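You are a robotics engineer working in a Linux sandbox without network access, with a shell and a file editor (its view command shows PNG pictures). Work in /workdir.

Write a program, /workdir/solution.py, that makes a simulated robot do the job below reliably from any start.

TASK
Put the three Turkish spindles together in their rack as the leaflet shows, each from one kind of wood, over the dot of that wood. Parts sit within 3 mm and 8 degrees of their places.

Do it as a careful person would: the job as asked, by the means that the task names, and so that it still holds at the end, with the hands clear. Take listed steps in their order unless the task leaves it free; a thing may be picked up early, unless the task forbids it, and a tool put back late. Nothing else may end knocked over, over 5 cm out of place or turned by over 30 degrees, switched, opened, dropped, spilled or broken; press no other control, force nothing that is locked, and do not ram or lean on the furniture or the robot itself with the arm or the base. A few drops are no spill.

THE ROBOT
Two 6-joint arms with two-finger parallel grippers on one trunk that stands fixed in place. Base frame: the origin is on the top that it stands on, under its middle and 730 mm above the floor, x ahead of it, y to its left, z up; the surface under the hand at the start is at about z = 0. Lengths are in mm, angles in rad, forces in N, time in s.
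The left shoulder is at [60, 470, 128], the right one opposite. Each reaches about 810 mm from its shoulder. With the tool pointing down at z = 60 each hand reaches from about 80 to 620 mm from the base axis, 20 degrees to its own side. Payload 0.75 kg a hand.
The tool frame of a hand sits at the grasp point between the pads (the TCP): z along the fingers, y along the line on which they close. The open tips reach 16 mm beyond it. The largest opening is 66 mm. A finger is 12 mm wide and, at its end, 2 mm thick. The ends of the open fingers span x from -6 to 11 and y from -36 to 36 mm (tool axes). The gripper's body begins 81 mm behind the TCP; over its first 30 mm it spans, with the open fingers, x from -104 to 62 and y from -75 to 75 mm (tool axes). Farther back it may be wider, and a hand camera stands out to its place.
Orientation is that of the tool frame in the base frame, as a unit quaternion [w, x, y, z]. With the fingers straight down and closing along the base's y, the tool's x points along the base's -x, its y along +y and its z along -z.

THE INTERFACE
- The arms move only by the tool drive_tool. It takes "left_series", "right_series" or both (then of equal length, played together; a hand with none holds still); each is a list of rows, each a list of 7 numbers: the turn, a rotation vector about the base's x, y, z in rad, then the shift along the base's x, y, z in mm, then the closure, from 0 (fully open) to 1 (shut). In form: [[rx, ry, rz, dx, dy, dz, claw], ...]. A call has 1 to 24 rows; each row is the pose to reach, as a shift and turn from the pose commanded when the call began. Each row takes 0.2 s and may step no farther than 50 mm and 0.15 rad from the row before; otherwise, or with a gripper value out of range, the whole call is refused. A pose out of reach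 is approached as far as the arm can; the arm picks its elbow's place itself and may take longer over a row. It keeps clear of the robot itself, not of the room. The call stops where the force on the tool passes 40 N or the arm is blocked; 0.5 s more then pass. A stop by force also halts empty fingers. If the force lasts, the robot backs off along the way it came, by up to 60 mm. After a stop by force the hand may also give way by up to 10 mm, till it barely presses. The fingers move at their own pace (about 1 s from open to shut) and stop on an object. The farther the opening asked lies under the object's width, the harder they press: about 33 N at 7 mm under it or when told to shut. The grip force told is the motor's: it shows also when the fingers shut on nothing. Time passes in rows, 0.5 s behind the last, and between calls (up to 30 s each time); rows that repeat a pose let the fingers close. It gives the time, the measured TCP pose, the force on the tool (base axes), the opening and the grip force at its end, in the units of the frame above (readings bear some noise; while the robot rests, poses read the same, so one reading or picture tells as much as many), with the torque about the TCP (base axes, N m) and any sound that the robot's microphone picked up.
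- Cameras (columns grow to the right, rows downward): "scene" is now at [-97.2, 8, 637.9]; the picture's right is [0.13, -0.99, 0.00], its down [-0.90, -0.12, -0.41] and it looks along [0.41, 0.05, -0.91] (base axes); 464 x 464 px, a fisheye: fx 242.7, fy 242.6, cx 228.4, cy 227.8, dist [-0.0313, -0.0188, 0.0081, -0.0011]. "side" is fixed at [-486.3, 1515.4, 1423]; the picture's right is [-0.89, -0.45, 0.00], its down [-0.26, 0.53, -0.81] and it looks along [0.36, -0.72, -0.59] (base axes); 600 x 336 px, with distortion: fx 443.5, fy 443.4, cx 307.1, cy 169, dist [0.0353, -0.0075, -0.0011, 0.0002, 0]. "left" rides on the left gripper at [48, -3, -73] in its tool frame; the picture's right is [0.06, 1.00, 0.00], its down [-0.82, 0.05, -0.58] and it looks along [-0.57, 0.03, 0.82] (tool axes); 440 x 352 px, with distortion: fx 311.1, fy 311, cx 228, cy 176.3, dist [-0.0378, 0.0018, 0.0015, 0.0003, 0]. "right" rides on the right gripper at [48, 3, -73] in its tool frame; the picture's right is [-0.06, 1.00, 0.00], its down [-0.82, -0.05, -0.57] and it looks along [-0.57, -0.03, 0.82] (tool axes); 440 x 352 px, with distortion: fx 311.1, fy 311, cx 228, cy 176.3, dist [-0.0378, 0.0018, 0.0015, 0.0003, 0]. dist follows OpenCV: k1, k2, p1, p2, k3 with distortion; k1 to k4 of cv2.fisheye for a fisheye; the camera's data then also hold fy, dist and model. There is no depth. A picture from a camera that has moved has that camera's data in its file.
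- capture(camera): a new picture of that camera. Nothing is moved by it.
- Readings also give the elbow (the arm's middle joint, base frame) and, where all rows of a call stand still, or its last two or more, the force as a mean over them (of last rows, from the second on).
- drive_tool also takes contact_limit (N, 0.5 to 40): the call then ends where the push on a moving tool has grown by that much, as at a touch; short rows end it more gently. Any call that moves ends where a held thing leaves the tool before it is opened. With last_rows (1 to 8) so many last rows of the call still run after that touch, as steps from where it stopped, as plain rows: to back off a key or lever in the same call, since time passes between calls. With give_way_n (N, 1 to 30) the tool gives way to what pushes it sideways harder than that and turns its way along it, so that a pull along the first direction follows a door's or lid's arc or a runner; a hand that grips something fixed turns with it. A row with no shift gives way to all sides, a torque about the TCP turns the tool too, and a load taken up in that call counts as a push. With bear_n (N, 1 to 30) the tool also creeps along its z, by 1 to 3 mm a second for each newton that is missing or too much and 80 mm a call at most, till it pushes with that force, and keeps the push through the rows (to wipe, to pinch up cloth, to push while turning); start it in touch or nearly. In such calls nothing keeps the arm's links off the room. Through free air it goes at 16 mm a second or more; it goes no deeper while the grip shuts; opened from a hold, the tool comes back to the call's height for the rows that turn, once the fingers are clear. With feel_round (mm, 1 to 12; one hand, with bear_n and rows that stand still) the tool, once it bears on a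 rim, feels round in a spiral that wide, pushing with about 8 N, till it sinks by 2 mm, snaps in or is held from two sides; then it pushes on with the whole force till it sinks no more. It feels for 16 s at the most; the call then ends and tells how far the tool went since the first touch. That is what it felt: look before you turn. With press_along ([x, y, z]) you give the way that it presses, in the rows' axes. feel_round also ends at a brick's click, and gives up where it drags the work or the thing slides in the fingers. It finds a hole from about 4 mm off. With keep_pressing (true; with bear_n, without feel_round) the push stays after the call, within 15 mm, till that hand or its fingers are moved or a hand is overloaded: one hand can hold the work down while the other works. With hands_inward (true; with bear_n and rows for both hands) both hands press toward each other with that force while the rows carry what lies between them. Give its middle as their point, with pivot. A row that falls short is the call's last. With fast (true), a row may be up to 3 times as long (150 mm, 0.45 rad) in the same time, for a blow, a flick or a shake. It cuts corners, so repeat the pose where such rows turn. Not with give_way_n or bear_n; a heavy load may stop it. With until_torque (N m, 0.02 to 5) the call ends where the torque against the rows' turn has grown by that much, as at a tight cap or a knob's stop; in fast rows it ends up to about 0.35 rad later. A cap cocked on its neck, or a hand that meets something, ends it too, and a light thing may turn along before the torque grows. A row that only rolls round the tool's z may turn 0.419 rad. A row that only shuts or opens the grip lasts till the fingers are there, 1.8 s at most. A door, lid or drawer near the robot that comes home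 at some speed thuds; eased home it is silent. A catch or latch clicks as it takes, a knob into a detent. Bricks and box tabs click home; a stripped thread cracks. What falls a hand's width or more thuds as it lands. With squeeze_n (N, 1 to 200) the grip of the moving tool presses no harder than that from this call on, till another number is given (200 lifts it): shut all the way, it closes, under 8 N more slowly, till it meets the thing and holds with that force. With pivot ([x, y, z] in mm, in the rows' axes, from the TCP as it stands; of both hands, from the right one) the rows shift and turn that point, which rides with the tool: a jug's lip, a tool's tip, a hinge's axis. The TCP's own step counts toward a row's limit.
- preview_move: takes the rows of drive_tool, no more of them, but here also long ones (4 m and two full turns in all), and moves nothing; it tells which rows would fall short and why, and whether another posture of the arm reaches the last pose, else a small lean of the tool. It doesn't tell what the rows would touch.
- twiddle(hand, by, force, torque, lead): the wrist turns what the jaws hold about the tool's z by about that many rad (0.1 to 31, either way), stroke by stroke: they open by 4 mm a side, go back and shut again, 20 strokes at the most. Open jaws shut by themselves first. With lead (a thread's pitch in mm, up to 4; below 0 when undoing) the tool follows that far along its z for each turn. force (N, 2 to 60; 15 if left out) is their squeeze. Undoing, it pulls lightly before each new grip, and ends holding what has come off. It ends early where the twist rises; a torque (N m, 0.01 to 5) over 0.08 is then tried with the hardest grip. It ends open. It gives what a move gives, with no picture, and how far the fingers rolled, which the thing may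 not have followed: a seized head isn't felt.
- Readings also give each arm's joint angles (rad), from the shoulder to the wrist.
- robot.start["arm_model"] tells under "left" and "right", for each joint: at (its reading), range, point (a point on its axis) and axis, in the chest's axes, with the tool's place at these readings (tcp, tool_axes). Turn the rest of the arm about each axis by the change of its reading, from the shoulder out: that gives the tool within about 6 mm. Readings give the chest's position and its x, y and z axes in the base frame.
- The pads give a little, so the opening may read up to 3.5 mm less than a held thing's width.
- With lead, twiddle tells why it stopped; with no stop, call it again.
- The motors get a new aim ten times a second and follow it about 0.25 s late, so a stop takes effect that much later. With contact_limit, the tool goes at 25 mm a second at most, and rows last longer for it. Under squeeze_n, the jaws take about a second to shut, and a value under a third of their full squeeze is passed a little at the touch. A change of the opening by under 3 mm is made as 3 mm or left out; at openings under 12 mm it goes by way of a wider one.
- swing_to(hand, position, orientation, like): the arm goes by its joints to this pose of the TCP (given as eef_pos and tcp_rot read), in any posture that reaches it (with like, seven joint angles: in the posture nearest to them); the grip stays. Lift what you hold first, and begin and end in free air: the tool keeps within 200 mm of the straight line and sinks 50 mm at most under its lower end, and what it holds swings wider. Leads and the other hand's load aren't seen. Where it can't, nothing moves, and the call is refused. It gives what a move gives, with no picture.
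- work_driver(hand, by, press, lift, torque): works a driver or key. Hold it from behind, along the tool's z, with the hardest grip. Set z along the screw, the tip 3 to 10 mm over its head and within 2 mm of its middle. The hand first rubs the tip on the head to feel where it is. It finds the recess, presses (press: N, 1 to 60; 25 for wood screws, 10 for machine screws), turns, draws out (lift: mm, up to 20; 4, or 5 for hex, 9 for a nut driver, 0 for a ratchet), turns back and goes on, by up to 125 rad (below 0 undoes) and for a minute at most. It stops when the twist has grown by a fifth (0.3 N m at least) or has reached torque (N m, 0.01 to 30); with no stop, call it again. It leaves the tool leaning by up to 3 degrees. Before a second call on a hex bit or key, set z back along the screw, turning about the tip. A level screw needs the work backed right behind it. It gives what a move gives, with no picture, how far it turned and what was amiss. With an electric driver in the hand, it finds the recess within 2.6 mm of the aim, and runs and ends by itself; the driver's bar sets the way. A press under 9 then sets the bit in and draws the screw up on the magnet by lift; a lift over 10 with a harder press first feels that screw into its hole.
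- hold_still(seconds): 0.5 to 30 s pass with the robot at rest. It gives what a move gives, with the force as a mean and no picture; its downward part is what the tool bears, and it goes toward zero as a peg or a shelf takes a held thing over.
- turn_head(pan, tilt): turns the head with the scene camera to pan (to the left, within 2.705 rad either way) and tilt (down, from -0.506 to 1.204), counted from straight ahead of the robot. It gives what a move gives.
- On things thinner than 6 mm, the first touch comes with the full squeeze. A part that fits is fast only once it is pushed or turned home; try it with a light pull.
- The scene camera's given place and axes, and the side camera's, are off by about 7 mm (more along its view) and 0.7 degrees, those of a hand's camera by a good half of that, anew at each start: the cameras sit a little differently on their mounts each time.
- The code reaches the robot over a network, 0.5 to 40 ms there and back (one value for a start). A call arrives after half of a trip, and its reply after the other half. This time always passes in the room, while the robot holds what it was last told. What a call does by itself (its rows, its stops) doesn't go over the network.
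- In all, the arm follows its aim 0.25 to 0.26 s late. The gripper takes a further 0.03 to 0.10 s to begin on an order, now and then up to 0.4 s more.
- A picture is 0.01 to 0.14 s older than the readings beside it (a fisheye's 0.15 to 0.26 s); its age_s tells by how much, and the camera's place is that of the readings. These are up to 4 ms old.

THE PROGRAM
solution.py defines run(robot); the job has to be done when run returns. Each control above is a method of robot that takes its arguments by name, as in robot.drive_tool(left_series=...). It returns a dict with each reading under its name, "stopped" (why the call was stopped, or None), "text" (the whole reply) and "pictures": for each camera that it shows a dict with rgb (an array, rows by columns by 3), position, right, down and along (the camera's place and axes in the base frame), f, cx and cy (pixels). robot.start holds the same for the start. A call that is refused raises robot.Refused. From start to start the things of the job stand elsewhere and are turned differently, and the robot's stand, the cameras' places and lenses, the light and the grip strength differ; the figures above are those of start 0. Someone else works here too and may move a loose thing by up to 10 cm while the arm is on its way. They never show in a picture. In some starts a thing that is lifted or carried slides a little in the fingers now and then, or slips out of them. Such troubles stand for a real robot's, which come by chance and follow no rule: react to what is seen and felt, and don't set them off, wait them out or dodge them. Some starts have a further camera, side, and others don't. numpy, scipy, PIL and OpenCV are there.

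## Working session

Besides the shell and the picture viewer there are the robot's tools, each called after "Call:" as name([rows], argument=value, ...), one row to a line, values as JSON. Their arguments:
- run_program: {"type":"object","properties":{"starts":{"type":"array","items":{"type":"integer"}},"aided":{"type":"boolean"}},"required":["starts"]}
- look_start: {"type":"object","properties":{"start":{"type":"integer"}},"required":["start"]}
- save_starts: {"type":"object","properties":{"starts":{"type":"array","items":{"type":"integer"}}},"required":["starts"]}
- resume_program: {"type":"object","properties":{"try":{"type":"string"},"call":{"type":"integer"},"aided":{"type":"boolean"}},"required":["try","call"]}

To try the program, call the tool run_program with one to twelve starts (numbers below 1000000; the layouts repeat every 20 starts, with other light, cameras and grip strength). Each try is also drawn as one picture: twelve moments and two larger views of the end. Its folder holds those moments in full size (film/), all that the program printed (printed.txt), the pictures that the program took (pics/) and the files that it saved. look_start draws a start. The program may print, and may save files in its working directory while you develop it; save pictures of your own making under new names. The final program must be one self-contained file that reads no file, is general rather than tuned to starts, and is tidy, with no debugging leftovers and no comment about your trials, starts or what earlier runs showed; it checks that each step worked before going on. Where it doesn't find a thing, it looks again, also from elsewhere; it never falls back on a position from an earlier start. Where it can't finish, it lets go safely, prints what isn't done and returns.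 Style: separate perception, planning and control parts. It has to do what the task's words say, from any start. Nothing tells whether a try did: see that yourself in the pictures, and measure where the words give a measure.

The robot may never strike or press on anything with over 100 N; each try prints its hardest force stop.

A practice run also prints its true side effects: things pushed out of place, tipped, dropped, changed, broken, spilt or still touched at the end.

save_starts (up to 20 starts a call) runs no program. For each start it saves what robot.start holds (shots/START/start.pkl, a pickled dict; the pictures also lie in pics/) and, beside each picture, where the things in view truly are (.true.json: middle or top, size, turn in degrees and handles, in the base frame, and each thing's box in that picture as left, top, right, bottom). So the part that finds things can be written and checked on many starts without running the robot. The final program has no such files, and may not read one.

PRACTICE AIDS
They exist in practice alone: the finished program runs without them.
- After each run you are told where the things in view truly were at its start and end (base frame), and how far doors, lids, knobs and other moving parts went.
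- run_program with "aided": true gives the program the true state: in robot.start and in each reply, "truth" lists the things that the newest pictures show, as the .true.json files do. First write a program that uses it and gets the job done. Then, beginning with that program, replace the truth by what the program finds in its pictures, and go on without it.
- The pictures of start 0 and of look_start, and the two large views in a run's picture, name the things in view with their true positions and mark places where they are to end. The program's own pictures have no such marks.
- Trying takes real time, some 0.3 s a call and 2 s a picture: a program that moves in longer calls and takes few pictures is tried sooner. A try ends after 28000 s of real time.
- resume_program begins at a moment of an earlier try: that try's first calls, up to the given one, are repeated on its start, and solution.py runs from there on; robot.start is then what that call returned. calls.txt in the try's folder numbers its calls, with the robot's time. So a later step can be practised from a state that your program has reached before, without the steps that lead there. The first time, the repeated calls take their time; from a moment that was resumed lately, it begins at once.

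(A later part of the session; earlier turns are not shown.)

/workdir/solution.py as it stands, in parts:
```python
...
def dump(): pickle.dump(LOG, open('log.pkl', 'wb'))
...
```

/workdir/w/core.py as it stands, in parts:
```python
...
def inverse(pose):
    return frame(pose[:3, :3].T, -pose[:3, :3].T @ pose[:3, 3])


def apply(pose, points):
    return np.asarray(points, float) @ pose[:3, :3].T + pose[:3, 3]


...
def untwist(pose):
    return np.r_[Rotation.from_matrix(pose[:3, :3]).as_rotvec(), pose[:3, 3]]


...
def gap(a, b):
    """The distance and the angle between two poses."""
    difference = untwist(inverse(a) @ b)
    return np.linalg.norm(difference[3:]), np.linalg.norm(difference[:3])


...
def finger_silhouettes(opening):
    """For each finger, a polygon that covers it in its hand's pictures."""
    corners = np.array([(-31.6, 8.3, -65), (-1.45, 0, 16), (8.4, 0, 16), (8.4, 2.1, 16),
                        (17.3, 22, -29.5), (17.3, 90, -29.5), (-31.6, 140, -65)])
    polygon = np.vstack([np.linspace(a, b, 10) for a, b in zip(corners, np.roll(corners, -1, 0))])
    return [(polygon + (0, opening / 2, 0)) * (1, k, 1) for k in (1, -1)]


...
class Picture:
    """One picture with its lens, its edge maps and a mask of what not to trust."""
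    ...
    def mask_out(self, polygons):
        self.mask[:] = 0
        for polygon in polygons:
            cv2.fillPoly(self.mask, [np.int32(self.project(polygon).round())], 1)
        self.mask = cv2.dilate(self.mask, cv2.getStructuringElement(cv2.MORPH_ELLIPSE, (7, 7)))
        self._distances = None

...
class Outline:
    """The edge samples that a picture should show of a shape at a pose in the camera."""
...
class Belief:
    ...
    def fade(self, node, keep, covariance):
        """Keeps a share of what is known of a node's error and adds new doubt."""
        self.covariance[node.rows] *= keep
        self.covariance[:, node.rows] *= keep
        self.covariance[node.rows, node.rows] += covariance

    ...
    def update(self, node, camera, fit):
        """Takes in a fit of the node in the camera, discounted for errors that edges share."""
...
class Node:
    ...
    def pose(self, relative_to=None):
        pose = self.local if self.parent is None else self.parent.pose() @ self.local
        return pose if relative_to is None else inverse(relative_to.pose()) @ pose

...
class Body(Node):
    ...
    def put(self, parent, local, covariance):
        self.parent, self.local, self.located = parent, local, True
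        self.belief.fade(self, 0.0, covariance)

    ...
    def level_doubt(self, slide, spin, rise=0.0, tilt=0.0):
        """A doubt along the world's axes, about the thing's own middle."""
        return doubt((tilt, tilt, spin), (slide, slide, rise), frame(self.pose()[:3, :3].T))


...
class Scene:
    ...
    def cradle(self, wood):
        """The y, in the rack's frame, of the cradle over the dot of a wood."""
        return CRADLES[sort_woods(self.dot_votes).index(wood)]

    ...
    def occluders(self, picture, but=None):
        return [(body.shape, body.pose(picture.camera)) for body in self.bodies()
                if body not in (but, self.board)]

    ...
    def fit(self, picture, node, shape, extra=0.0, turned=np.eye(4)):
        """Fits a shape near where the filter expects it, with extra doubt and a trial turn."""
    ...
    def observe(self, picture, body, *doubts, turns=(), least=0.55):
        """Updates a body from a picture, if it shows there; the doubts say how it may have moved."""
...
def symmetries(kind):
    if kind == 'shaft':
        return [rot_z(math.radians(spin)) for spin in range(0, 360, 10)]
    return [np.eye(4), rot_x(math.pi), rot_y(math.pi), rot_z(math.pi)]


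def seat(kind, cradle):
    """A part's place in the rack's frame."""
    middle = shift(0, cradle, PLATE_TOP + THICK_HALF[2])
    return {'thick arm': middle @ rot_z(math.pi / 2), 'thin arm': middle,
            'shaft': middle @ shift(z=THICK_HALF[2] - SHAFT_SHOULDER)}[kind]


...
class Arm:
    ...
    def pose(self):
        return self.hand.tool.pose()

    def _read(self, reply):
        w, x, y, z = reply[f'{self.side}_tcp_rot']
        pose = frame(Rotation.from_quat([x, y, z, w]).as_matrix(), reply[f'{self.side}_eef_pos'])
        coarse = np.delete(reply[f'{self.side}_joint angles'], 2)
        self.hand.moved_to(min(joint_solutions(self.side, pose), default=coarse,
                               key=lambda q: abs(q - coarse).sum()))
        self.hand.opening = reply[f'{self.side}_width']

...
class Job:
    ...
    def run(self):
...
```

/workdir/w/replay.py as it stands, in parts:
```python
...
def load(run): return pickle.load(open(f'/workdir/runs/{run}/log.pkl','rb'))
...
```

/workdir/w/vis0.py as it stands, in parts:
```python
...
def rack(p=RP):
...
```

```bash
cd /workdir/w; cat src/g_job.py; cat dev.py main.py
```

```text
# =============================================================================
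# The job
# =============================================================================

NOSES = {'thick arm': (0, 0, 0), 'thin arm': (48, 0, 0), 'shaft': (0, 0, SHAFT_TIP)}
STATIONS = {'thick arm': (8, 3, -1),
            'thin arm': (56, 51, 46, 40, 32, 22, 12, 5, 0),
            'shaft': (87, 82, 76, 70, 62, 54, 44, 32, 20, 10, 4, -1)}


class Job:
    def __init__(self, robot):
        self.robot = robot
        self.scene = Scene()
        self.planner = Planner(self.scene)
        self.arms = {side: Arm(robot, hand) for side, hand in self.scene.hands.items()}
        self.head = Node(self.scene.belief, None, np.eye(4), doubt(0.012, (6, 6, 10)))
        self.head_aimed = False
        self.relayed = set()

    # ----- moving about -----

    def travel(self, arm, posture):
        for other in self.arms.values():
            if other is not arm:
                self.park(other)
        for q in self.planner.route(arm.hand, posture, arm.load):
            arm.swing(q)

    def park(self, arm):
        pose = shift(260, -440 * MIRROR[arm.side], 300) @ TOOL_DOWN
        posture = joint_solutions(arm.side, pose)[0]
        if abs(arm.q - posture).max() > 0.1:
            for q in self.planner.route(arm.hand, posture, arm.load):
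                arm.swing(q)

    def view(self, points, distance, but=None, arms=None, avoid=()):
        """Takes a free hand to where its camera sees the points, unlike the postures to avoid."""
        options = []
        for arm in arms or self.arms.values():
            for cost, q in self.planner.viewpoints(arm.hand, points, distance, but):
                novelty = min([np.linalg.norm((q - other) * (1, 1, 1, 1, 1, 0.5))
                               for side, other in avoid if side == arm.side], default=1.5)
                options.append((cost - min(novelty, 1.5) + 0.15 * abs(q - arm.q).max(), arm, q))
        if not options:
            return None
        _, arm, posture = min(options, key=lambda option: option[0])
        self.travel(arm, posture)
        if arm.hand.opening < FULL_OPENING - 3:
            arm.grip(FULL_OPENING)
        return arm

    # ----- looking -----

    def overview(self):
        """A picture from the head, with both arms out of the way."""
        for arm in self.arms.values():
            self.park(arm)
        if not self.head_aimed:
            self.robot.turn_head(pan=0.0, tilt=0.95)
        data = self.robot.capture(camera='scene')['pictures']['scene']
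        if not self.head_aimed:
            axes = Rotation.from_matrix(np.c_[data['right'], data['down'], data['along']])
            self.head.local, self.head_aimed = frame(axes.as_matrix(), data['position']), True
        return Picture(data, self.head)

    def get_ready(self):
        picture = self.overview()
        for body in (self.scene.rack, self.scene.board, self.scene.stand):
            if not self.scene.search_furniture(picture, body):
                raise Trouble(f'the {body} is not to be seen')
        for arm in self.arms.values():
            self.get_to_know_hand(arm)

    def get_to_know_hand(self, arm):
        """Learns the camera's place from the fingers, then the arm's errors from the rack."""
        scene = self.scene
        for opening in (46, 26, FULL_OPENING):
            arm.grip(opening)
            scene.calibrate(arm.picture(masked=False), arm.hand)
        seen = []
        for y in (120, 0, 120, 40):
            points = apply(scene.rack.pose(), [(0, -y * MIRROR[arm.side], PLATE_TOP + 1)])
            if self.view(points, 200, arms=[arm], avoid=seen):
                seen.append((arm.side, arm.q))
                scene.observe(arm.picture(), scene.rack)

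    def search(self, near=None):
        """Searches the table for the missing parts, from a point outward, then once more."""
        scene, seen = self.scene, []
        board = scene.board.pose()
        patch = np.array([(x, y, 20) for x in (-60, 0, 60) for y in (-60, 0, 60)])
        rounds = [apply(board, [(x, y, 0) for x in xs for y in range(-far, far + 1, 150)])
                  for xs, far in (((-85, 85), 375), ((-190, 0, 160), 450), ((-130, 110), 375))]
        if near is None:
            near = apply(board, (0, 900, 0))
        else:
            rounds.insert(0, np.tile(near * (1, 1, 0), (2, 1)))
        for aims in rounds:
            for aim in sorted(aims, key=lambda aim: np.linalg.norm(aim - near)):
                arm = self.view(aim + patch, 310, avoid=seen)
                if arm:
                    seen.append((arm.side, arm.q))
                    picture = arm.picture()
                    scene.observe(picture, scene.rack)
                    scene.search_parts(picture)
                if all(part.located for part in scene.parts):
                    return

    def look(self, arm):
        """A picture from a hand, after which its load and the rack are known afresh."""
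        scene, picture = self.scene, arm.picture()
        if arm.load:
            self.feel_load(arm)
            part = arm.load
            if not scene.observe(picture, part, part.grip_doubt(1, 0.04), part.grip_doubt(6, 0.3)):
                part.inspected = False
        rack = scene.rack
        scene.observe(picture, rack, rack.level_doubt(1.5, 0.006))
        return picture

    def feel_load(self, arm):
        part = arm.load
        if arm.hand.opening < arm.grasp.width - 5:
            self.let_go(arm)
            part.located = False
            raise Trouble(f'the {part} slipped from the fingers')

    def follow(self, part, picture):
        """Finds a part that is not held again near where it was; else it counts as lost."""
        turns = [] if part.inspected or part.kind == 'shaft' else [rot_x(math.pi / 2)]
        if not self.scene.observe(picture, part, part.level_doubt(1.5, 0.03, 1.5, 0.03),
                                  part.level_doubt(7, 0.15, 4, 0.12), turns=turns, least=0.6):
            part.located = False
            raise Trouble(f'the {part} is not where it was')

    def inspect(self, part):
        """Looks at a part closely from two sides, and at the others in its spindle."""
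        seen = []
        for _ in range(2):
            arm = self.view(apply(part.pose(), part.shape.core), 190, but=part, avoid=seen)
            if arm is None:
                break
            seen.append((arm.side, arm.q))
            picture = self.look(arm)
            self.follow(part, picture)
            for other in self.scene.parts:
                if (other is not part and other.located and other.wood == part.wood
                        and other.parent is self.scene.rack):
                    self.scene.observe(picture, other, other.level_doubt(1.5, 0.03, 1.5, 0.03))
        part.inspected = True

    # ----- handling -----

    def come_to(self, arm, tool, posture):
        """Brings the tool to a pose near things, from free air above it."""
        hover, q = self.planner.hover(arm.hand, tool, posture, arm.load)
        self.travel(arm, q)
        arm.way_back = [hover]

    def withdraw(self, arm):
        """Takes the hand out into free air along the way that was noted."""
        way, arm.way_back = arm.way_back, []
        if way:
            arm.glide(*way, pace=10, free=False)

    def plan_retreat(self, arm, offset):
        """Notes the way that leads by an offset and then up into free air."""
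        clear = shift(*offset) @ arm.pose()
        arm.way_back = [clear, self.planner.hover(arm.hand, clear, arm.q, arm.load)[0]]

    def pick(self, part, pick):
        arm, grasp = self.arms[pick.side], pick.grasp
        part.turn(pick.reach.turn)
        planned = part.pose()

        def tool(off):
            return part.pose() @ shift(*grasp.way_off * off) @ grasp.tool

        arm.grip(grasp.opening)
        self.come_to(arm, tool(45), pick.reach.posture)
        for off, tolerance in ((45, 3.0), (20, 1.5), (0, 0.8)):
            arm.settle(tool(off), tolerance=tolerance)
            arm.way_back.insert(0, tool(max(off, 20)))
            self.follow(part, self.look(arm))
            if misfit(part.kind, part.pose(), planned) > 12:
                raise Trouble(f'the {part} has been moved')
        if gap(arm.pose(), tool(0))[0] > 1.5:
            arm.settle(tool(0), tolerance=0.8)
        direction, distance = self.planner.way_in(part)
        before = self.planner.seat_pose(part)[:3, 3] - part.pose()[:3, 3]
        engaged = part.parent is self.scene.rack and np.linalg.norm(np.cross(before, direction)) < 5
        arm.grip(0)
        if abs(arm.hand.opening + 1.5 - grasp.width) > 3.5:
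            arm.grip(grasp.opening)
            part.inspected = False
            raise Trouble(f'the grip on the {part} failed')
        self.scene.take_in_hand(arm.hand, part, grasp.across)
        arm.load, arm.grasp = part, grasp
        self.look(arm)
        self.plan_retreat(arm, direction * min(before @ direction - distance, 0) if engaged else
                          (0, 0, 55 if part.kind == 'shaft' else 25))
        self.withdraw(arm)
        self.look(arm)

    def held_grasp(self, arm):
        return replace(arm.grasp, tool=inverse(arm.load.local))

    def let_go(self, arm, parent=None):
        """Opens the fingers; the part stays where it is, on the table or in the rack."""
        part, arm.load = arm.load, None
        self.scene.belief.adopt(part, parent or self.scene.world)
        self.scene.belief.fade(part, 1.0, part.level_doubt(0.7, 0.015, 0.7, 0.015))
        part.inspected = False
        arm.grip(arm.grasp.opening - 6 * (abs(arm.grasp.across[2]) > 0.7))

    def put_down(self, arm):
        """Lays the held part on a free place of the table."""
        part = arm.load
        goal, posture = self.planner.drop_off(arm.hand, part, self.held_grasp(arm))

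        def tool(height):
            return shift(z=height) @ goal @ inverse(part.local)

        self.come_to(arm, tool(30), posture)
        self.look(arm)
        arm.settle(tool(6), tolerance=1.5)
        arm.glide(tool(-1.5), pace=3, free=False)
        self.let_go(arm)
        self.plan_retreat(arm, goal[:3, :3] @ arm.grasp.way_off * 30)
        self.withdraw(arm)
        self.scene.belief.fade(part, 1.0, part.level_doubt(1, 0.02, 1, 0.02))
        if abs(arm.grasp.across[2]) > 0.7:
            part.located = False

    def put_in(self, arm):
        """Lines the held part up before its seat, slides it home and lets go."""
        part, planner = arm.load, self.planner
        reach = planner.seat_reach(arm.hand, part, self.held_grasp(arm))
        if reach is None:
            return False
        distance = planner.way_in(part)[1]

        def tool(before):
            direction = planner.way_in(part)[0]
            return shift(*-direction * before) @ planner.seat_pose(part) @ reach.turn @ inverse(part.local)

        self.come_to(arm, tool(distance + 6), reach.posture)
        held = part.local
        for before, tolerance in ((distance + 6, 1.5), (distance, 0.5), (distance, 0.5)):
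            self.look_at_seat(arm)
            if misfit(part.kind, part.local, held) > 4:
                raise Trouble(f'the {part} has slid in the fingers')
            nose = apply(part.local, NOSES[part.kind])
            if np.linalg.norm(apply(arm.pose(), nose) - apply(tool(before), nose)) > tolerance:
                arm.settle(tool(before), nose, tolerance)
        arm.way_back.insert(0, tool(distance))
        for before in STATIONS[part.kind]:
            self.press(arm, tool(before), planner.way_in(part)[0])
        self.look_at_seat(arm)
        self.let_go(arm, self.scene.rack)
        self.plan_retreat(arm, part.pose()[:3, :3] @ arm.grasp.way_off * 30)
        self.withdraw(arm)
        return True

    def look_at_seat(self, arm):
        picture = self.look(arm)
        for other in self.scene.parts:
            if other.located and other.wood == arm.load.wood and other.parent is self.scene.rack:
                self.scene.observe(picture, other, other.level_doubt(0.5, 0.01, 0.3, 0.01))

    def press(self, arm, tool, direction):
        """Moves a short way in touch; where the part catches, it is worked round in small circles."""
        sideways = unit(np.cross(direction, (0, 1, 0))), np.array([0.0, 1, 0])
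        for radius in (0, 0.8, 1.5, 2.2):
            circle = [shift(*radius * (math.cos(a) * sideways[0] + math.sin(a) * sideways[1])) @ tool
                      for a in np.arange(9) * np.pi / 4] if radius else []
            arm.glide(*circle, tool, pace=3, free=False)
            self.feel_load(arm)
            if direction @ (tool[:3, 3] - arm.pose()[:3, 3]) < 2.5:
                return
        raise Trouble(f'the {arm.load} does not go in')

    # ----- the order of work -----

    def is_seated(self, part):
        return (part.located and part.parent is self.scene.rack
                and misfit(part.kind, part.pose(), self.planner.seat_pose(part)) < 2)

    def next_part(self):
        """The first part, in the leaflet's order, that has not been seen in its seat."""
        parts = (self.scene.part(wood, kind) for wood in WOODS for kind in PART_KINDS)
        return next((part for part in parts if not (self.is_seated(part) and part.inspected)), None)

    def advance(self, part):
        """Takes the next step with a part."""
        arm = next((arm for arm in self.arms.values() if arm.load), None)
        lost = next((other for other in self.scene.parts if not other.located), None)
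        if arm:
            if not self.put_in(arm):
                self.put_down(arm)
        elif not part.located:
            self.search(None if part.parent is None else part.pose()[:3, 3])
        elif not part.inspected:
            self.inspect(part)
        else:
            pick = self.planner.pick(part, part in self.relayed)
            self.pick(part, pick)
            if pick.relay:
                self.relayed.add(part)
                self.put_down(self.arms[pick.side])

    def run(self):
        self.get_ready()
        troubles = 0
        while (part := self.next_part()) and troubles < 6:
            try:
                self.advance(part)
            except Trouble as trouble:
                print(trouble)
                troubles += 1
                for arm in self.arms.values():
                    self.withdraw(arm)
        for arm in self.arms.values():
            self.park(arm)


# ---------------- development harness ----------------
import pickle, time, traceback, sys
np.set_printoptions(precision=2, suppress=True, linewidth=200)
LOG = []; SHOT = [0]; REC = [None]; JOB = [None]
def ncall(): return sum(1 for l in LOG if l[0] not in ('start', 'state'))
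def say(*a): print(f'[{ncall()}]', *a)
class Recorder:
    def __init__(self, robot):
        self._r = robot; self.start = robot.start; self.Refused = robot.Refused; self.truth = {}; self.last = robot.start; REC[0] = self
        LOG.append(('start', {}, robot.start)); self._truth(robot.start)
    def _truth(self, r):
        for t in r.get('truth') or []: self.truth[t['name']] = t
    def __getattr__(self, name):
        def call(**kw):
            try: r = getattr(self._r, name)(**kw)
            except self.Refused as e:
                LOG.append((name, kw, None)); say('REFUSED', name, e); raise
            LOG.append((name, kw, r)); self._truth(r)
            if name != 'capture': self.last = r
            if r.get('stopped'): say('STOPPED', r['stopped'])
            return r
        return call
def overlay(picture, items, label, fname=None):
    im = cv2.resize(picture.rgb[..., ::-1], None, fx=1.5, fy=1.5, interpolation=cv2.INTER_CUBIC)
    for shape, pose, occ in items:
        for u in Outline(picture, shape, pose, occ).pixels: cv2.circle(im, tuple(np.int32(((u + .5) * 1.5 - .5) * 16)), 11, (0, 255, 0), -1, cv2.LINE_AA, 4)
    cv2.putText(im, label, (4, im.shape[0] - 8), 0, 0.55, (0, 255, 255), 1, cv2.LINE_AA)
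    cv2.imwrite(fname or f'o{ncall():04d}.jpg', im)
def show(picture, label=''):
    sc = JOB[0].scene
    overlay(picture, [(b.shape, b.pose(picture.camera), sc.occluders(picture, b)) for b in sc.bodies() if b is not sc.stand], label)
def error(body):
    t = REC[0].truth.get('spindle rack' if body.kind == 'rack' else str(body))
    if not t: return ''
    p = apply(body.pose(), (0, 0, 58.5 if body.kind == 'rack' else 0))
    return 'err %s' % (p - t['centre']).round(1)
def dump(): pickle.dump(LOG, open('log.pkl', 'wb'))
def wrap(cls, name, after):
    f = getattr(cls, name)
    def g(self, *a, **k):
        r = f(self, *a, **k); after(self, r, *a, **k); return r
    setattr(cls, name, g)
VERBOSE = True
def _obs(self, fit, picture, body, *d, **k):
    if VERBOSE:
        if fit: say('  obs', body, 'sup %.2f n %.0f step %.1f' % (fit.support, fit.amount, np.linalg.norm(fit.step)), error(body))
        else:
            n = Outline(picture, body.shape, body.pose(picture.camera), self.occluders(picture, body)).weights.sum()
            if n > 10: say('  obs', body, 'FAILED n %.0f' % n)
    show(picture)
wrap(Scene, 'observe', _obs)
def _loc(self, r, picture, body, s):
    say('located', body, body.pose()[:3, 3].round(0), 'up', body.pose()[2, :3].round(2), 'sup %.2f n %.0f' % (s.fit.support, s.fit.amount), error(body))
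wrap(Scene, 'locate', _loc)
wrap(Scene, 'search_parts', lambda self, r, picture: show(picture))
def _glide(self, r, *t, **k):
    if not k.get('free', True) and VERBOSE:
        d = untwist(t[-1] @ inverse(self.pose())); say('   push miss', (t[-1][:3, 3] - self.pose()[:3, 3]).round(1), (d[:3] * 1000).round(0), 'F', REC[0].last[self.side + '_ft_force'])
wrap(Arm, 'glide', _glide)
wrap(Arm, 'settle', lambda self, r, *a, **k: VERBOSE and say('   settled %.2f' % r))
wrap(Arm, 'grip', lambda self, r, o: VERBOSE and say('   grip', o, self.hand.opening))
def _pick(self, r, part, relayed): say('PLAN', part, r.side, 'relay' if r.relay else 'direct', 'cost %.2f' % r.cost, r.reach.posture)
wrap(Planner, 'pick', _pick)
def announce(name):
    f = getattr(Job, name)
    def g(self, *a, **k):
        say(name.upper(), *(str(x) if isinstance(x, Body) else x.side for x in a if isinstance(x, (Body, Arm))), 't=%.0f' % REC[0].last['time_s']); return f(self, *a, **k)
    setattr(Job, name, g)
for n in ('search', 'inspect', 'pick', 'put_in', 'put_down'): announce(n)
def _insp(self, r, part):
    if part.parent is self.scene.rack: say('  misfit', part, '%.2f' % misfit(part.kind, part.pose(), self.planner.seat_pose(part)))
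wrap(Job, 'inspect', _insp)
def run(robot):
    robot = Recorder(robot); job = JOB[0] = Job(robot)
    out = sys.stdout; sys.stdout = open('trace.txt', 'w')
    try: job.run()
    except Exception: traceback.print_exc(file=sys.stdout)
    sys.stdout.close(); sys.stdout = out
    print(''.join(l for l in open('trace.txt') if not l.startswith('[') or 'STOPPED' in l or 'REFUSED' in l)[-1500:])
    dump()
```

```bash
cd /workdir; tail -n 120 runs/012_start5/trace.txt | cut -c1-170; cat w/replay.py; cat w/plantest.py
```

```text
[102]   obs walnut shaft sup 0.83 n 24 step 0.7 err [-3.4 -0.5 -0. ]
[104]   obs rack sup 0.81 n 40 step 1.5 err [-3.2  0.4 -0.4]
[104]   obs padauk shaft FAILED n 18
[108]   obs rack FAILED n 19
[110]   obs padauk shaft sup 0.86 n 22 step 1.0 err [-2.8 -0.5 -0. ]
[110] INSPECT walnut thick arm t=275
[113]   obs walnut thick arm sup 0.79 n 142 step 1.1 err [-2.2 -0.2 -2.1]
[115]   obs walnut thick arm sup 0.85 n 94 step 1.9 err [-2.4  0.1 -1.4]
[115] PLAN walnut thick arm left direct cost 0.09 [ 0.5   0.41  1.7  -0.    1.04 -1.01]
[115] PICK walnut thick arm t=287
[117]    grip 36.0 36.0
[120]    settled 1.35
[121]   obs walnut thick arm sup 0.85 n 92 step 1.4 err [-2.4  0.3 -1. ]
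[123]    settled 1.19
[124]   obs walnut thick arm sup 0.85 n 100 step 0.6 err [-2.3  0.3 -1. ]
[126]    settled 0.33
[127]   obs walnut thick arm sup 0.84 n 104 step 0.9 err [-2.3  0.2 -1. ]
[129]    grip 0 21.4
[130]   obs walnut thick arm sup 0.83 n 83 step 0.9 err [-2.1  0.  -1. ]
[131]    push miss [-0.  -0.   4.9] [-2. -7.  4.] F [2.7, -2.5, -5.6]
[132]   obs walnut thick arm sup 0.82 n 84 step 0.8 err [-2.1  0.  -1.9]
[132] PUT_IN left t=310
[135]   obs walnut thick arm sup 0.85 n 82 step 1.1 err [-2.1  0.1 -0.7]
[135]   obs rack sup 0.76 n 263 step 2.1 err [-3.3  0.4 -0.4]
[137]    settled 0.94
[138]   obs walnut thick arm sup 0.82 n 83 step 1.1 err [-2.3  0.2 -0.3]
[138]   obs rack sup 0.74 n 288 step 4.6 err [-3.3  0.4 -0.4]
[143]    settled 3.27
[144]   obs walnut thick arm sup 0.81 n 82 step 1.0 err [-3.1  0.4 -1.2]
[144]   obs rack sup 0.73 n 288 step 2.1 err [-3.2  0.4 -0.4]
[146]    settled 0.32
[147]    push miss [ 0.4 -0.7  1.7] [ 0.  1. -2.] F [3.5, -5.0, 6.2]
[148]    push miss [ 0.3 -0.7 -1.3] [ 3. -2. -1.] F [3.0, -5.3, 7.2]
[149]    push miss [ 0.3 -0.6 -2.3] [ 6.  1. -0.] F [3.9, -5.2, 11.0]
[150]   obs walnut thick arm sup 0.83 n 82 step 0.4 err [-3.5 -0.3 -1.2]
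[150]   obs rack sup 0.74 n 264 step 1.0 err [-3.2  0.4 -0.4]
[152]    grip 36.0 35.5
[153]    push miss [-0.9 -0.5  3.2] [ 3.  0. -2.] F [-4.0, 6.8, -8.3]
[153] INSPECT walnut thick arm t=339
[156]    grip 66.0 66.0
[157]   obs rack sup 0.77 n 558 step 1.0 err [-3.2  0.4 -0.4]
[157]   obs walnut thick arm sup 0.78 n 95 step 2.1 err [-3.6  1.5  1.8]
[159]   obs rack sup 0.76 n 231 step 1.0 err [-3.2  0.4 -0.4]
[159]   obs walnut thick arm sup 0.71 n 132 step 1.8 err [-1.2 -0.3  3.1]
[159]   misfit walnut thick arm 5.73
[159] PLAN walnut thick arm left direct cost 0.08 [ 1.07  0.29  1.5  -0.2   1.21 -0.38]
[159] PICK walnut thick arm t=346
[161]    grip 36.0 36.0
[164]    settled 1.21
[165]   obs rack sup 0.69 n 488 step 0.9 err [-3.3  0.4 -0.4]
[165]   obs walnut thick arm sup 0.78 n 111 step 1.7 err [-1.9 -0.7 -2.9]
[167]    settled 0.62
[168]   obs rack sup 0.76 n 394 step 0.9 err [-3.3  0.4 -0.4]
[168]   obs walnut thick arm sup 0.79 n 99 step 1.0 err [-3.3  0.6 -0. ]
[173]    settled 1.72
[174]   obs rack sup 0.74 n 323 step 1.5 err [-3.3  0.4 -0.4]
[174]   obs walnut thick arm sup 0.81 n 106 step 1.3 err [-3.3  0.2 -0.6]
[175]    settled 0.65
[177]    grip 0 21.4
[178]   obs walnut thick arm sup 0.81 n 82 step 0.8 err [-2.9 -0.1 -0.3]
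[178]   obs rack sup 0.73 n 247 step 1.4 err [-3.3  0.4 -0.4]
[179]    push miss [-0.8 -0.6  3.9] [-4. -1. -2.] F [-8.1, 13.4, -8.8]
[180]   obs walnut thick arm sup 0.85 n 83 step 1.4 err [-3.4  0.3 -0.8]
[180]   obs rack sup 0.73 n 266 step 1.0 err [-3.3  0.4 -0.4]
[180] PUT_IN left t=376
[182]   obs walnut thick arm sup 0.85 n 83 step 0.8 err [-2.7 -0.1 -1.5]
[182]   obs rack sup 0.75 n 289 step 2.0 err [-3.3  0.4 -0.4]
[183]    settled 1.41
[184]   obs walnut thick arm sup 0.85 n 83 step 0.6 err [-3.1 -0.  -1.7]
[184]   obs rack sup 0.75 n 285 step 1.4 err [-3.3  0.4 -0.4]
[189]    settled 0.27
[190]   obs walnut thick arm sup 0.80 n 83 step 0.8 err [-3.4 -0.6 -1.1]
[190]   obs rack sup 0.74 n 288 step 0.9 err [-3.3  0.4 -0.4]
[191]    push miss [ 0.2 -0.1 -0.1] [-1. -2. -3.] F [-5.8, 7.6, -0.7]
[192]    push miss [ 0.3  0.1 -0.9] [-0. -1. -1.] F [2.8, -6.1, 7.3]
[193]    push miss [-0.   0.4 -1.2] [4. 1. 2.] F [4.2, -6.8, 8.5]
[194]   obs walnut thick arm sup 0.83 n 82 step 0.4 err [-3.2  0.  -0.9]
[194]   obs rack sup 0.74 n 253 step 0.8 err [-3.3  0.4 -0.4]
[196]    grip 36.0 35.5
[197]    push miss [ 0.1 -0.4  1. ] [-4. -1. -2.] F [0.0, 0.4, -8.7]
[197] INSPECT walnut thick arm t=398
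[200]    grip 66.0 66.0
[201]   obs rack sup 0.76 n 552 step 1.2 err [-3.3  0.4 -0.4]
[201]   obs walnut thick arm sup 0.78 n 95 step 1.4 err [-3.3  1.1  0.7]
[203]   obs rack sup 0.77 n 239 step 1.0 err [-3.3  0.4 -0.4]
[203]   obs walnut thick arm sup 0.81 n 92 step 2.1 err [-3.1  0.8 -0.1]
[203]   misfit walnut thick arm 1.46
[203] INSPECT walnut thin arm t=405
[206]   obs walnut thin arm sup 0.81 n 89 step 2.2 err [-4.4 -0.4 -1.9]
[208]   obs walnut thin arm sup 0.84 n 111 step 3.2 err [-4.5 -0.  -1.8]
[208] PLAN walnut thin arm right relay cost 0.60 [ 0.34 -0.13  2.45  0.21  0.83  0.27]
[208] PICK walnut thin arm t=413
[210]    grip 30.0 30.0
[212]    settled 1.48
[213]   obs walnut thin arm sup 0.84 n 90 step 1.8 err [-4.2  0.1 -1.2]
[215]    settled 1.45
[216]   obs walnut thin arm sup 0.82 n 96 step 1.5 err [-4.1  0.1 -1.1]
[220]    settled 0.34
[221]   obs walnut thin arm sup 0.81 n 101 step 1.6 err [-4.   0.1 -1. ]
[223]    grip 0 15.4
[224]   obs walnut thin arm sup 0.77 n 80 step 1.0 err [-3.9 -0.2 -1.5]
[225]    push miss [-0.   0.2  1.5] [ 4. -4. 11.] F [2.8, 0.3, -9.5]
[226]   obs walnut thin arm sup 0.79 n 80 step 0.6 err [-3.2 -0.1 -1.2]
[226] PUT_DOWN right t=438
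there is no place to put the walnut thin arm down
[226] PUT_IN right t=438
[226] PUT_DOWN right t=438
there is no place to put the walnut thin arm down
[226] PUT_IN right t=438
[226] PUT_DOWN right t=438
there is no place to put the walnut thin arm down
[226] PUT_IN right t=438
[226] PUT_DOWN right t=438
there is no place to put the walnut thin arm down
[226] PUT_IN right t=438
[226] PUT_DOWN right t=438
there is no place to put the walnut thin arm down
[226] PUT_IN right t=438
[226] PUT_DOWN right t=438
there is no place to put the walnut thin arm down
"""offline replay of a logged run with the current source; usage: from replay import *"""
import pickle,sys,os
sys.path.insert(0,'/workdir/w')
exec(open('/workdir/w/core.py').read())
np.set_printoptions(precision=2,suppress=True,linewidth=200)
def load(run): return pickle.load(open(f'/workdir/runs/{run}/log.pkl','rb'))
def truth_of(L):
    T={}
    for n,kw,r in L:
        if isinstance(r,dict):
            for t in r.get('truth') or []: T.setdefault(t['name'],t)
    return T
def states(L):
    for i,(n,kw,r) in enumerate(L):
        if n=='state':
            cam,loc,rack,board,stand=pickle.loads(r); c=L[i-1]; side=c[1]['camera']
            sc=Scene()
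            for b,T in ((sc.rack,rack),(sc.board,board),(sc.stand,stand)): b.put(sc.world,T,doubt(1e-4,.01))
            p=Picture(c[2]['pictures'][side],Node(sc.belief,None,cam,doubt(0.003,0.7)))
            p.mask_out([apply(inverse(loc),g) for g in finger_silhouettes(66)])
            yield i,sc,p
from replay import *
import json,glob,time
def scene_of(n):
    T={}
    for f in glob.glob(f'/workdir/shots/{n}/pics/*.true.json'):
        for t in json.load(open(f))['things']: T[t['name']]=t
    sc=Scene(); yc=T['spindle rack']['centre'][1]; z=np.zeros((6,6))
    sc.rack.put(sc.world,shift(315,yc,9),z); sc.board.put(sc.world,shift(335,yc,0),z); sc.stand.put(sc.world,shift(524.5,yc,0),z)
    sc.dot_votes=np.eye(3); bl=iter(sc.blocks)
    for p in sc.parts:
        t=T.get(str(p))
        if t is None: print(n,'no truth',p); continue
        P=shift(*t['centre'])
        if p.kind=='thick arm': P=P@rot_z(math.radians(t['yaw']))@(rot_x(math.pi/2) if t['centre'][2]==11 else np.eye(4))
        p.put(sc.world,P,z)
        if p.kind=='shaft': next(bl).put(sc.world,P@shift(z=-63),z)
    return sc
if __name__=='__main__':
  for n in map(int,sys.argv[1:]):
    sc=scene_of(n); pl=Planner(sc); s=f'{n:2d} '; t0=time.time()
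    for p in sc.parts:
        if not p.located: continue
        relayed=False
        try:
          for k in range(3):
            pk=pl.pick(p,relayed); s+=f'{pk.side[0].upper()}{pk.cost:.1f}'
            if not pk.relay: break
            p.turn(pk.reach.turn); g,q=pl.drop_off(sc.hands[pk.side],p,pk.grasp); relayed=True
            p.local=g if abs(pk.grasp.across[2])<.7 else shift(g[0,3],g[1,3],sc.floor_at(g[:3,3])+10)@rot_z(heading(g)); s+=f'>({g[0,3]:.0f},{g[1,3]:.0f})'
        except Trouble as e: s+=f'!!{e}'
        s+=' | '; p.put(sc.rack,seat(p.kind,sc.cradle(p.wood)),np.zeros((6,6)))
    print(s,round(time.time()-t0),'s')
```

```bash
cd /workdir/w; cat > rerun.py <<'EOF'
"""re-execute a logged run offline with the solution.py that made it (or another), up to a call; usage: from rerun import *; job, ns = rerun('012_start5', 156)"""
import pickle, sys, os, io, contextlib
import numpy as np
class Stop(BaseException): pass
class Fake:
    class Refused(Exception): pass
    def __init__(self, L, upto):
        self.start = L[0][2]; self.L = [l for l in L if l[0] not in ('start', 'state')]; self.i = 0; self.upto = upto
    def __getattr__(self, name):
        def call(**kw):
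            if self.i >= min(self.upto, len(self.L)): raise Stop()
            n, k, r = self.L[self.i]; self.i += 1
            if n != name: print('DIVERGED at', self.i, n, name); raise Stop()
            if r is None: raise self.Refused()
            return r
        return call
def rerun(run, upto, src=None, hook=None):
    L = pickle.load(open(f'/workdir/runs/{run}/log.pkl', 'rb'))
    import types
    mod = types.ModuleType('sol'); sys.modules['sol'] = mod; ns = mod.__dict__
    src = src or f'/workdir/runs/{run}/solution.py'
    code = open(src).read().split('# ---------------- development harness')[0]
    exec(compile(code, src, 'exec'), ns)
    fake = Fake(L, upto); job = ns['Job'](fake)
    if hook: hook(ns, job, fake)
    try: job.run()
    except Stop: pass
    return job, ns, fake
EOF
ls /workdir/runs/012_start5 | grep -v '^o0' | head; cat > t1.py <<'EOF'
from rerun import *
import time
t=time.time()
job,ns,fake=rerun('012_start5',156,'/workdir/w/core.py')
print(time.time()-t, fake.i)
job.robot=None
for a in job.arms.values(): a.robot=None
pickle.dump(job,open('/tmp/job156.pkl','wb'))
EOF
python t1.py
```

```text
calls.txt
film
film.png
log.pkl
pics
printed.txt
solution.py
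trace.txt
173.0998775959015 156
```

```bash
cd /workdir/w; cat > snap.py <<'EOF'
import pickle, sys, types, numpy as np
def module(src='/workdir/w/core.py', name='sol'):
    mod = types.ModuleType(name); sys.modules[name] = mod
    exec(compile(open(src).read(), src, 'exec'), mod.__dict__); return mod
def calls(run):
    L = pickle.load(open(f'/workdir/runs/{run}/log.pkl', 'rb')); return [None] + [l for l in L if l[0] not in ('start', 'state')]
np.set_printoptions(precision=2, suppress=True, linewidth=200)
EOF
cat > t2.py <<'EOF'
from snap import *
M=module(); globals().update(M.__dict__)
job=pickle.load(open('/tmp/job156.pkl','rb')); C=calls('012_start5'); sc=job.scene
part=sc.part('walnut','thick arm'); ims=[]
for n in (157,159):
    nm,kw,r=C[n]; arm=job.arms[kw['camera']]; arm._read(C[n-1][2])
    pic=Picture(r['pictures'][arm.side],arm.hand.camera); pic.mask_out([apply(inverse(arm.hand.camera.local),g) for g in finger_silhouettes(66)])
    sc.observe(pic,sc.rack,sc.rack.level_doubt(1.5,0.006))
    keep=part.local.copy(); cov=sc.belief.covariance.copy()
    S=seat(part.kind,sc.cradle(part.wood)); S=min((S@t for t in symmetries(part.kind)),key=lambda T:gap(T,part.local)[1])
    print('before',untwist(inverse(S)@part.local))
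    part.put(sc.rack,S,0.0); sc.belief.fade(part,1,part.level_doubt(.25,.005,.05,.002))
    row=[]
    for extra in (0.0,part.level_doubt(1.5,.03,1.5,.03),part.level_doubt(7,.15,4,.12)):
        f=sc.fit(pic,part,part.shape,extra); print(n,'score %.1f sup %.2f n %.0f'%(f.score,f.support,f.amount),untwist(inverse(part.pose(pic.camera))@f.pose))
        im=cv2.resize(pic.rgb[...,::-1],None,fx=3,fy=3,interpolation=cv2.INTER_CUBIC)
        o=Outline(pic,part.shape,f.pose,sc.occluders(pic,part))
        for u in o.pixels: cv2.circle(im,tuple(np.int32(((u+.5)*3-.5)*16)),14,(0,255,0),-1,cv2.LINE_AA,4)
        c=(o.pixels.mean(0)*3).astype(int); row.append(cv2.getRectSubPix(im,(400,560),(float(c[0]),float(c[1]))))
    ims.append(np.hstack(row)); part.local=keep; sc.belief.covariance=cov
cv2.imwrite('/tmp/a.png',np.vstack(ims))
EOF
python t2.py
```

```text
before [ 0.    0.07  0.    0.04 -0.21  1.87]
157 score 92.6 sup 0.76 n 95 [ 0.    0.   -0.   -0.26 -0.38  0.38]
157 score 98.1 sup 0.78 n 95 [ 0.03  0.04  0.   -1.16 -0.27  1.33]
157 score 99.5 sup 0.78 n 95 [ 0.04  0.05  0.   -1.39 -0.25  1.76]
before [ 0.    0.07  0.    0.05 -0.21  1.86]
159 score 102.6 sup 0.79 n 93 [ 0.    0.    0.   -0.16 -0.12 -0.9 ]
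159 score 101.7 sup 0.79 n 93 [-0.01 -0.02 -0.    0.51 -0.27  1.05]
159 score 103.3 sup 0.79 n 93 [-0.14 -0.03 -0.    0.61 -1.54  1.51]
```

View /tmp/a.png

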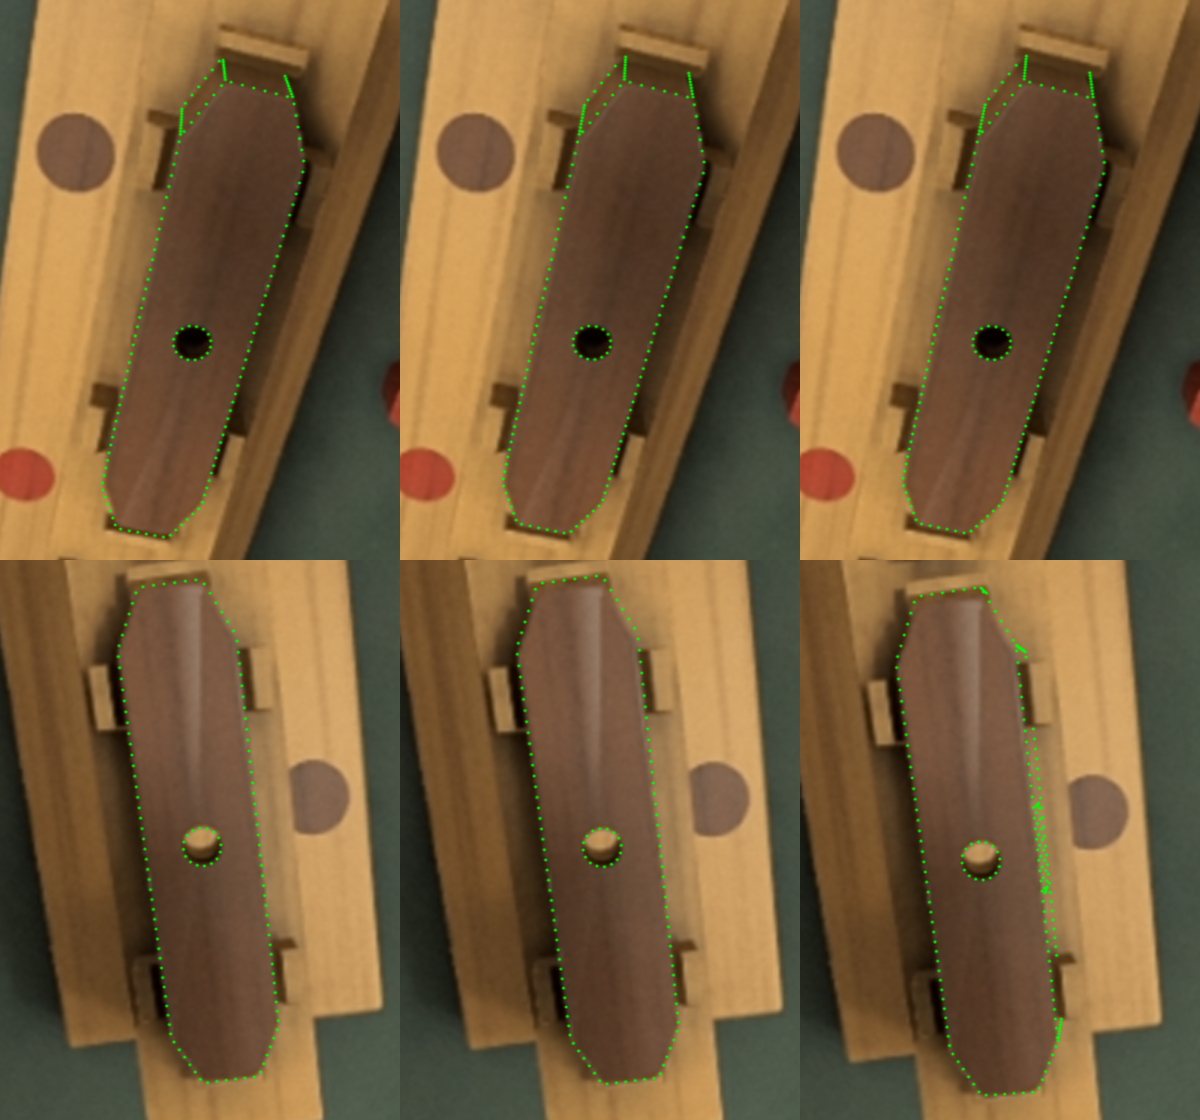

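```bash
cd /workdir/w; cat > t3.py <<'EOF'
from snap import *
C=calls('012_start5')
for n in (127,130,132,135,138,144,150,157,221,224,226):
    for t in C[n][2]['truth']:
        if t['name'] in('walnut thick arm','walnut thin arm'): print(n,t)
EOF
python t3.py | cut -c1-260
```

```text
127 {'name': 'walnut thick arm', 'centre': [438.0, 268.0, 19.0], 'size': [96.0, 22.0, 20.0], 'yaw': 90.0, 'tilt': 0, 'foot_top_z': [9.0, 29.0]}
127 {'name': 'walnut thin arm', 'centre': [275.0, -360.0, 19.0], 'size': [16.0, 96.0, 8.0], 'yaw': -90.0, 'tilt': 0, 'foot_top_z': [15.0, 23.0]}
130 {'name': 'walnut thick arm', 'centre': [438.0, 268.0, 19.0], 'size': [96.0, 22.0, 20.0], 'yaw': 90.0, 'tilt': 0, 'foot_top_z': [9.0, 29.0]}
130 {'name': 'walnut thin arm', 'centre': [275.0, -360.0, 19.0], 'size': [16.0, 96.0, 8.0], 'yaw': -90.0, 'tilt': 0, 'foot_top_z': [15.0, 23.0]}
132 {'name': 'walnut thick arm', 'centre': [438.0, 268.0, 40.0], 'size': [96.0, 22.0, 20.0], 'yaw': 90.0, 'tilt': 0, 'foot_top_z': [29.0, 50.0]}
132 {'name': 'walnut thin arm', 'centre': [275.0, -360.0, 19.0], 'size': [16.0, 96.0, 8.0], 'yaw': -90.0, 'tilt': 0, 'foot_top_z': [15.0, 23.0]}
135 {'name': 'walnut thick arm', 'centre': [312.0, 88.0, 169.0], 'size': [96.0, 22.0, 20.0], 'yaw': 90.0, 'tilt': 0, 'foot_top_z': [159.0, 179.0]}
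135 {'name': 'walnut thin arm', 'centre': [275.0, -360.0, 19.0], 'size': [16.0, 96.0, 8.0], 'yaw': -90.0, 'tilt': 0, 'foot_top_z': [15.0, 23.0]}
138 {'name': 'walnut thick arm', 'centre': [314.0, 83.0, 147.0], 'size': [96.0, 22.0, 20.0], 'yaw': 90.0, 'tilt': 1, 'foot_top_z': [136.0, 157.0]}
138 {'name': 'walnut thin arm', 'centre': [275.0, -360.0, 19.0], 'size': [16.0, 96.0, 8.0], 'yaw': -90.0, 'tilt': 0, 'foot_top_z': [15.0, 23.0]}
144 {'name': 'walnut thick arm', 'centre': [314.0, 84.0, 140.0], 'size': [96.0, 22.0, 20.0], 'yaw': 90.0, 'tilt': 1, 'foot_top_z': [129.0, 151.0]}
144 {'name': 'walnut thin arm', 'centre': [275.0, -360.0, 19.0], 'size': [16.0, 96.0, 8.0], 'yaw': -90.0, 'tilt': 0, 'foot_top_z': [15.0, 23.0]}
150 {'name': 'walnut thick arm', 'centre': [315.0, 83.0, 128.0], 'size': [96.0, 22.0, 20.0], 'yaw': 90.0, 'tilt': 4, 'foot_top_z': [115.0, 141.0]}
150 {'name': 'walnut thin arm', 'centre': [275.0, -360.0, 19.0], 'size': [16.0, 96.0, 8.0], 'yaw': -90.0, 'tilt': 0, 'foot_top_z': [15.0, 23.0]}
157 {'name': 'walnut thick arm', 'centre': [315.0, 82.0, 125.0], 'size': [96.0, 22.0, 20.0], 'yaw': 90.0, 'tilt': 0, 'foot_top_z': [115.0, 135.0]}
157 {'name': 'walnut thin arm', 'centre': [275.0, -360.0, 19.0], 'size': [16.0, 96.0, 8.0], 'yaw': -90.0, 'tilt': 0, 'foot_top_z': [15.0, 23.0]}
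221 {'name': 'walnut thick arm', 'centre': [315.0, 82.0, 125.0], 'size': [96.0, 22.0, 20.0], 'yaw': 90.0, 'tilt': 0, 'foot_top_z': [115.0, 135.0]}
221 {'name': 'walnut thin arm', 'centre': [275.0, -360.0, 19.0], 'size': [16.0, 96.0, 8.0], 'yaw': -90.0, 'tilt': 0, 'foot_top_z': [15.0, 23.0]}
224 {'name': 'walnut thick arm', 'centre': [315.0, 82.0, 125.0], 'size': [96.0, 22.0, 20.0], 'yaw': 90.0, 'tilt': 0, 'foot_top_z': [115.0, 135.0]}
224 {'name': 'walnut thin arm', 'centre': [275.0, -360.0, 20.0], 'size': [16.0, 96.0, 8.0], 'yaw': -90.0, 'tilt': 5, 'foot_top_z': [15.0, 25.0]}
226 {'name': 'walnut thick arm', 'centre': [315.0, 82.0, 125.0], 'size': [96.0, 22.0, 20.0], 'yaw': 90.0, 'tilt': 0, 'foot_top_z': [115.0, 135.0]}
226 {'name': 'walnut thin arm', 'centre': [269.0, -363.0, 63.0], 'size': [16.0, 96.0, 8.0], 'yaw': -91.0, 'tilt': 5, 'foot_top_z': [59.0, 68.0]}
```

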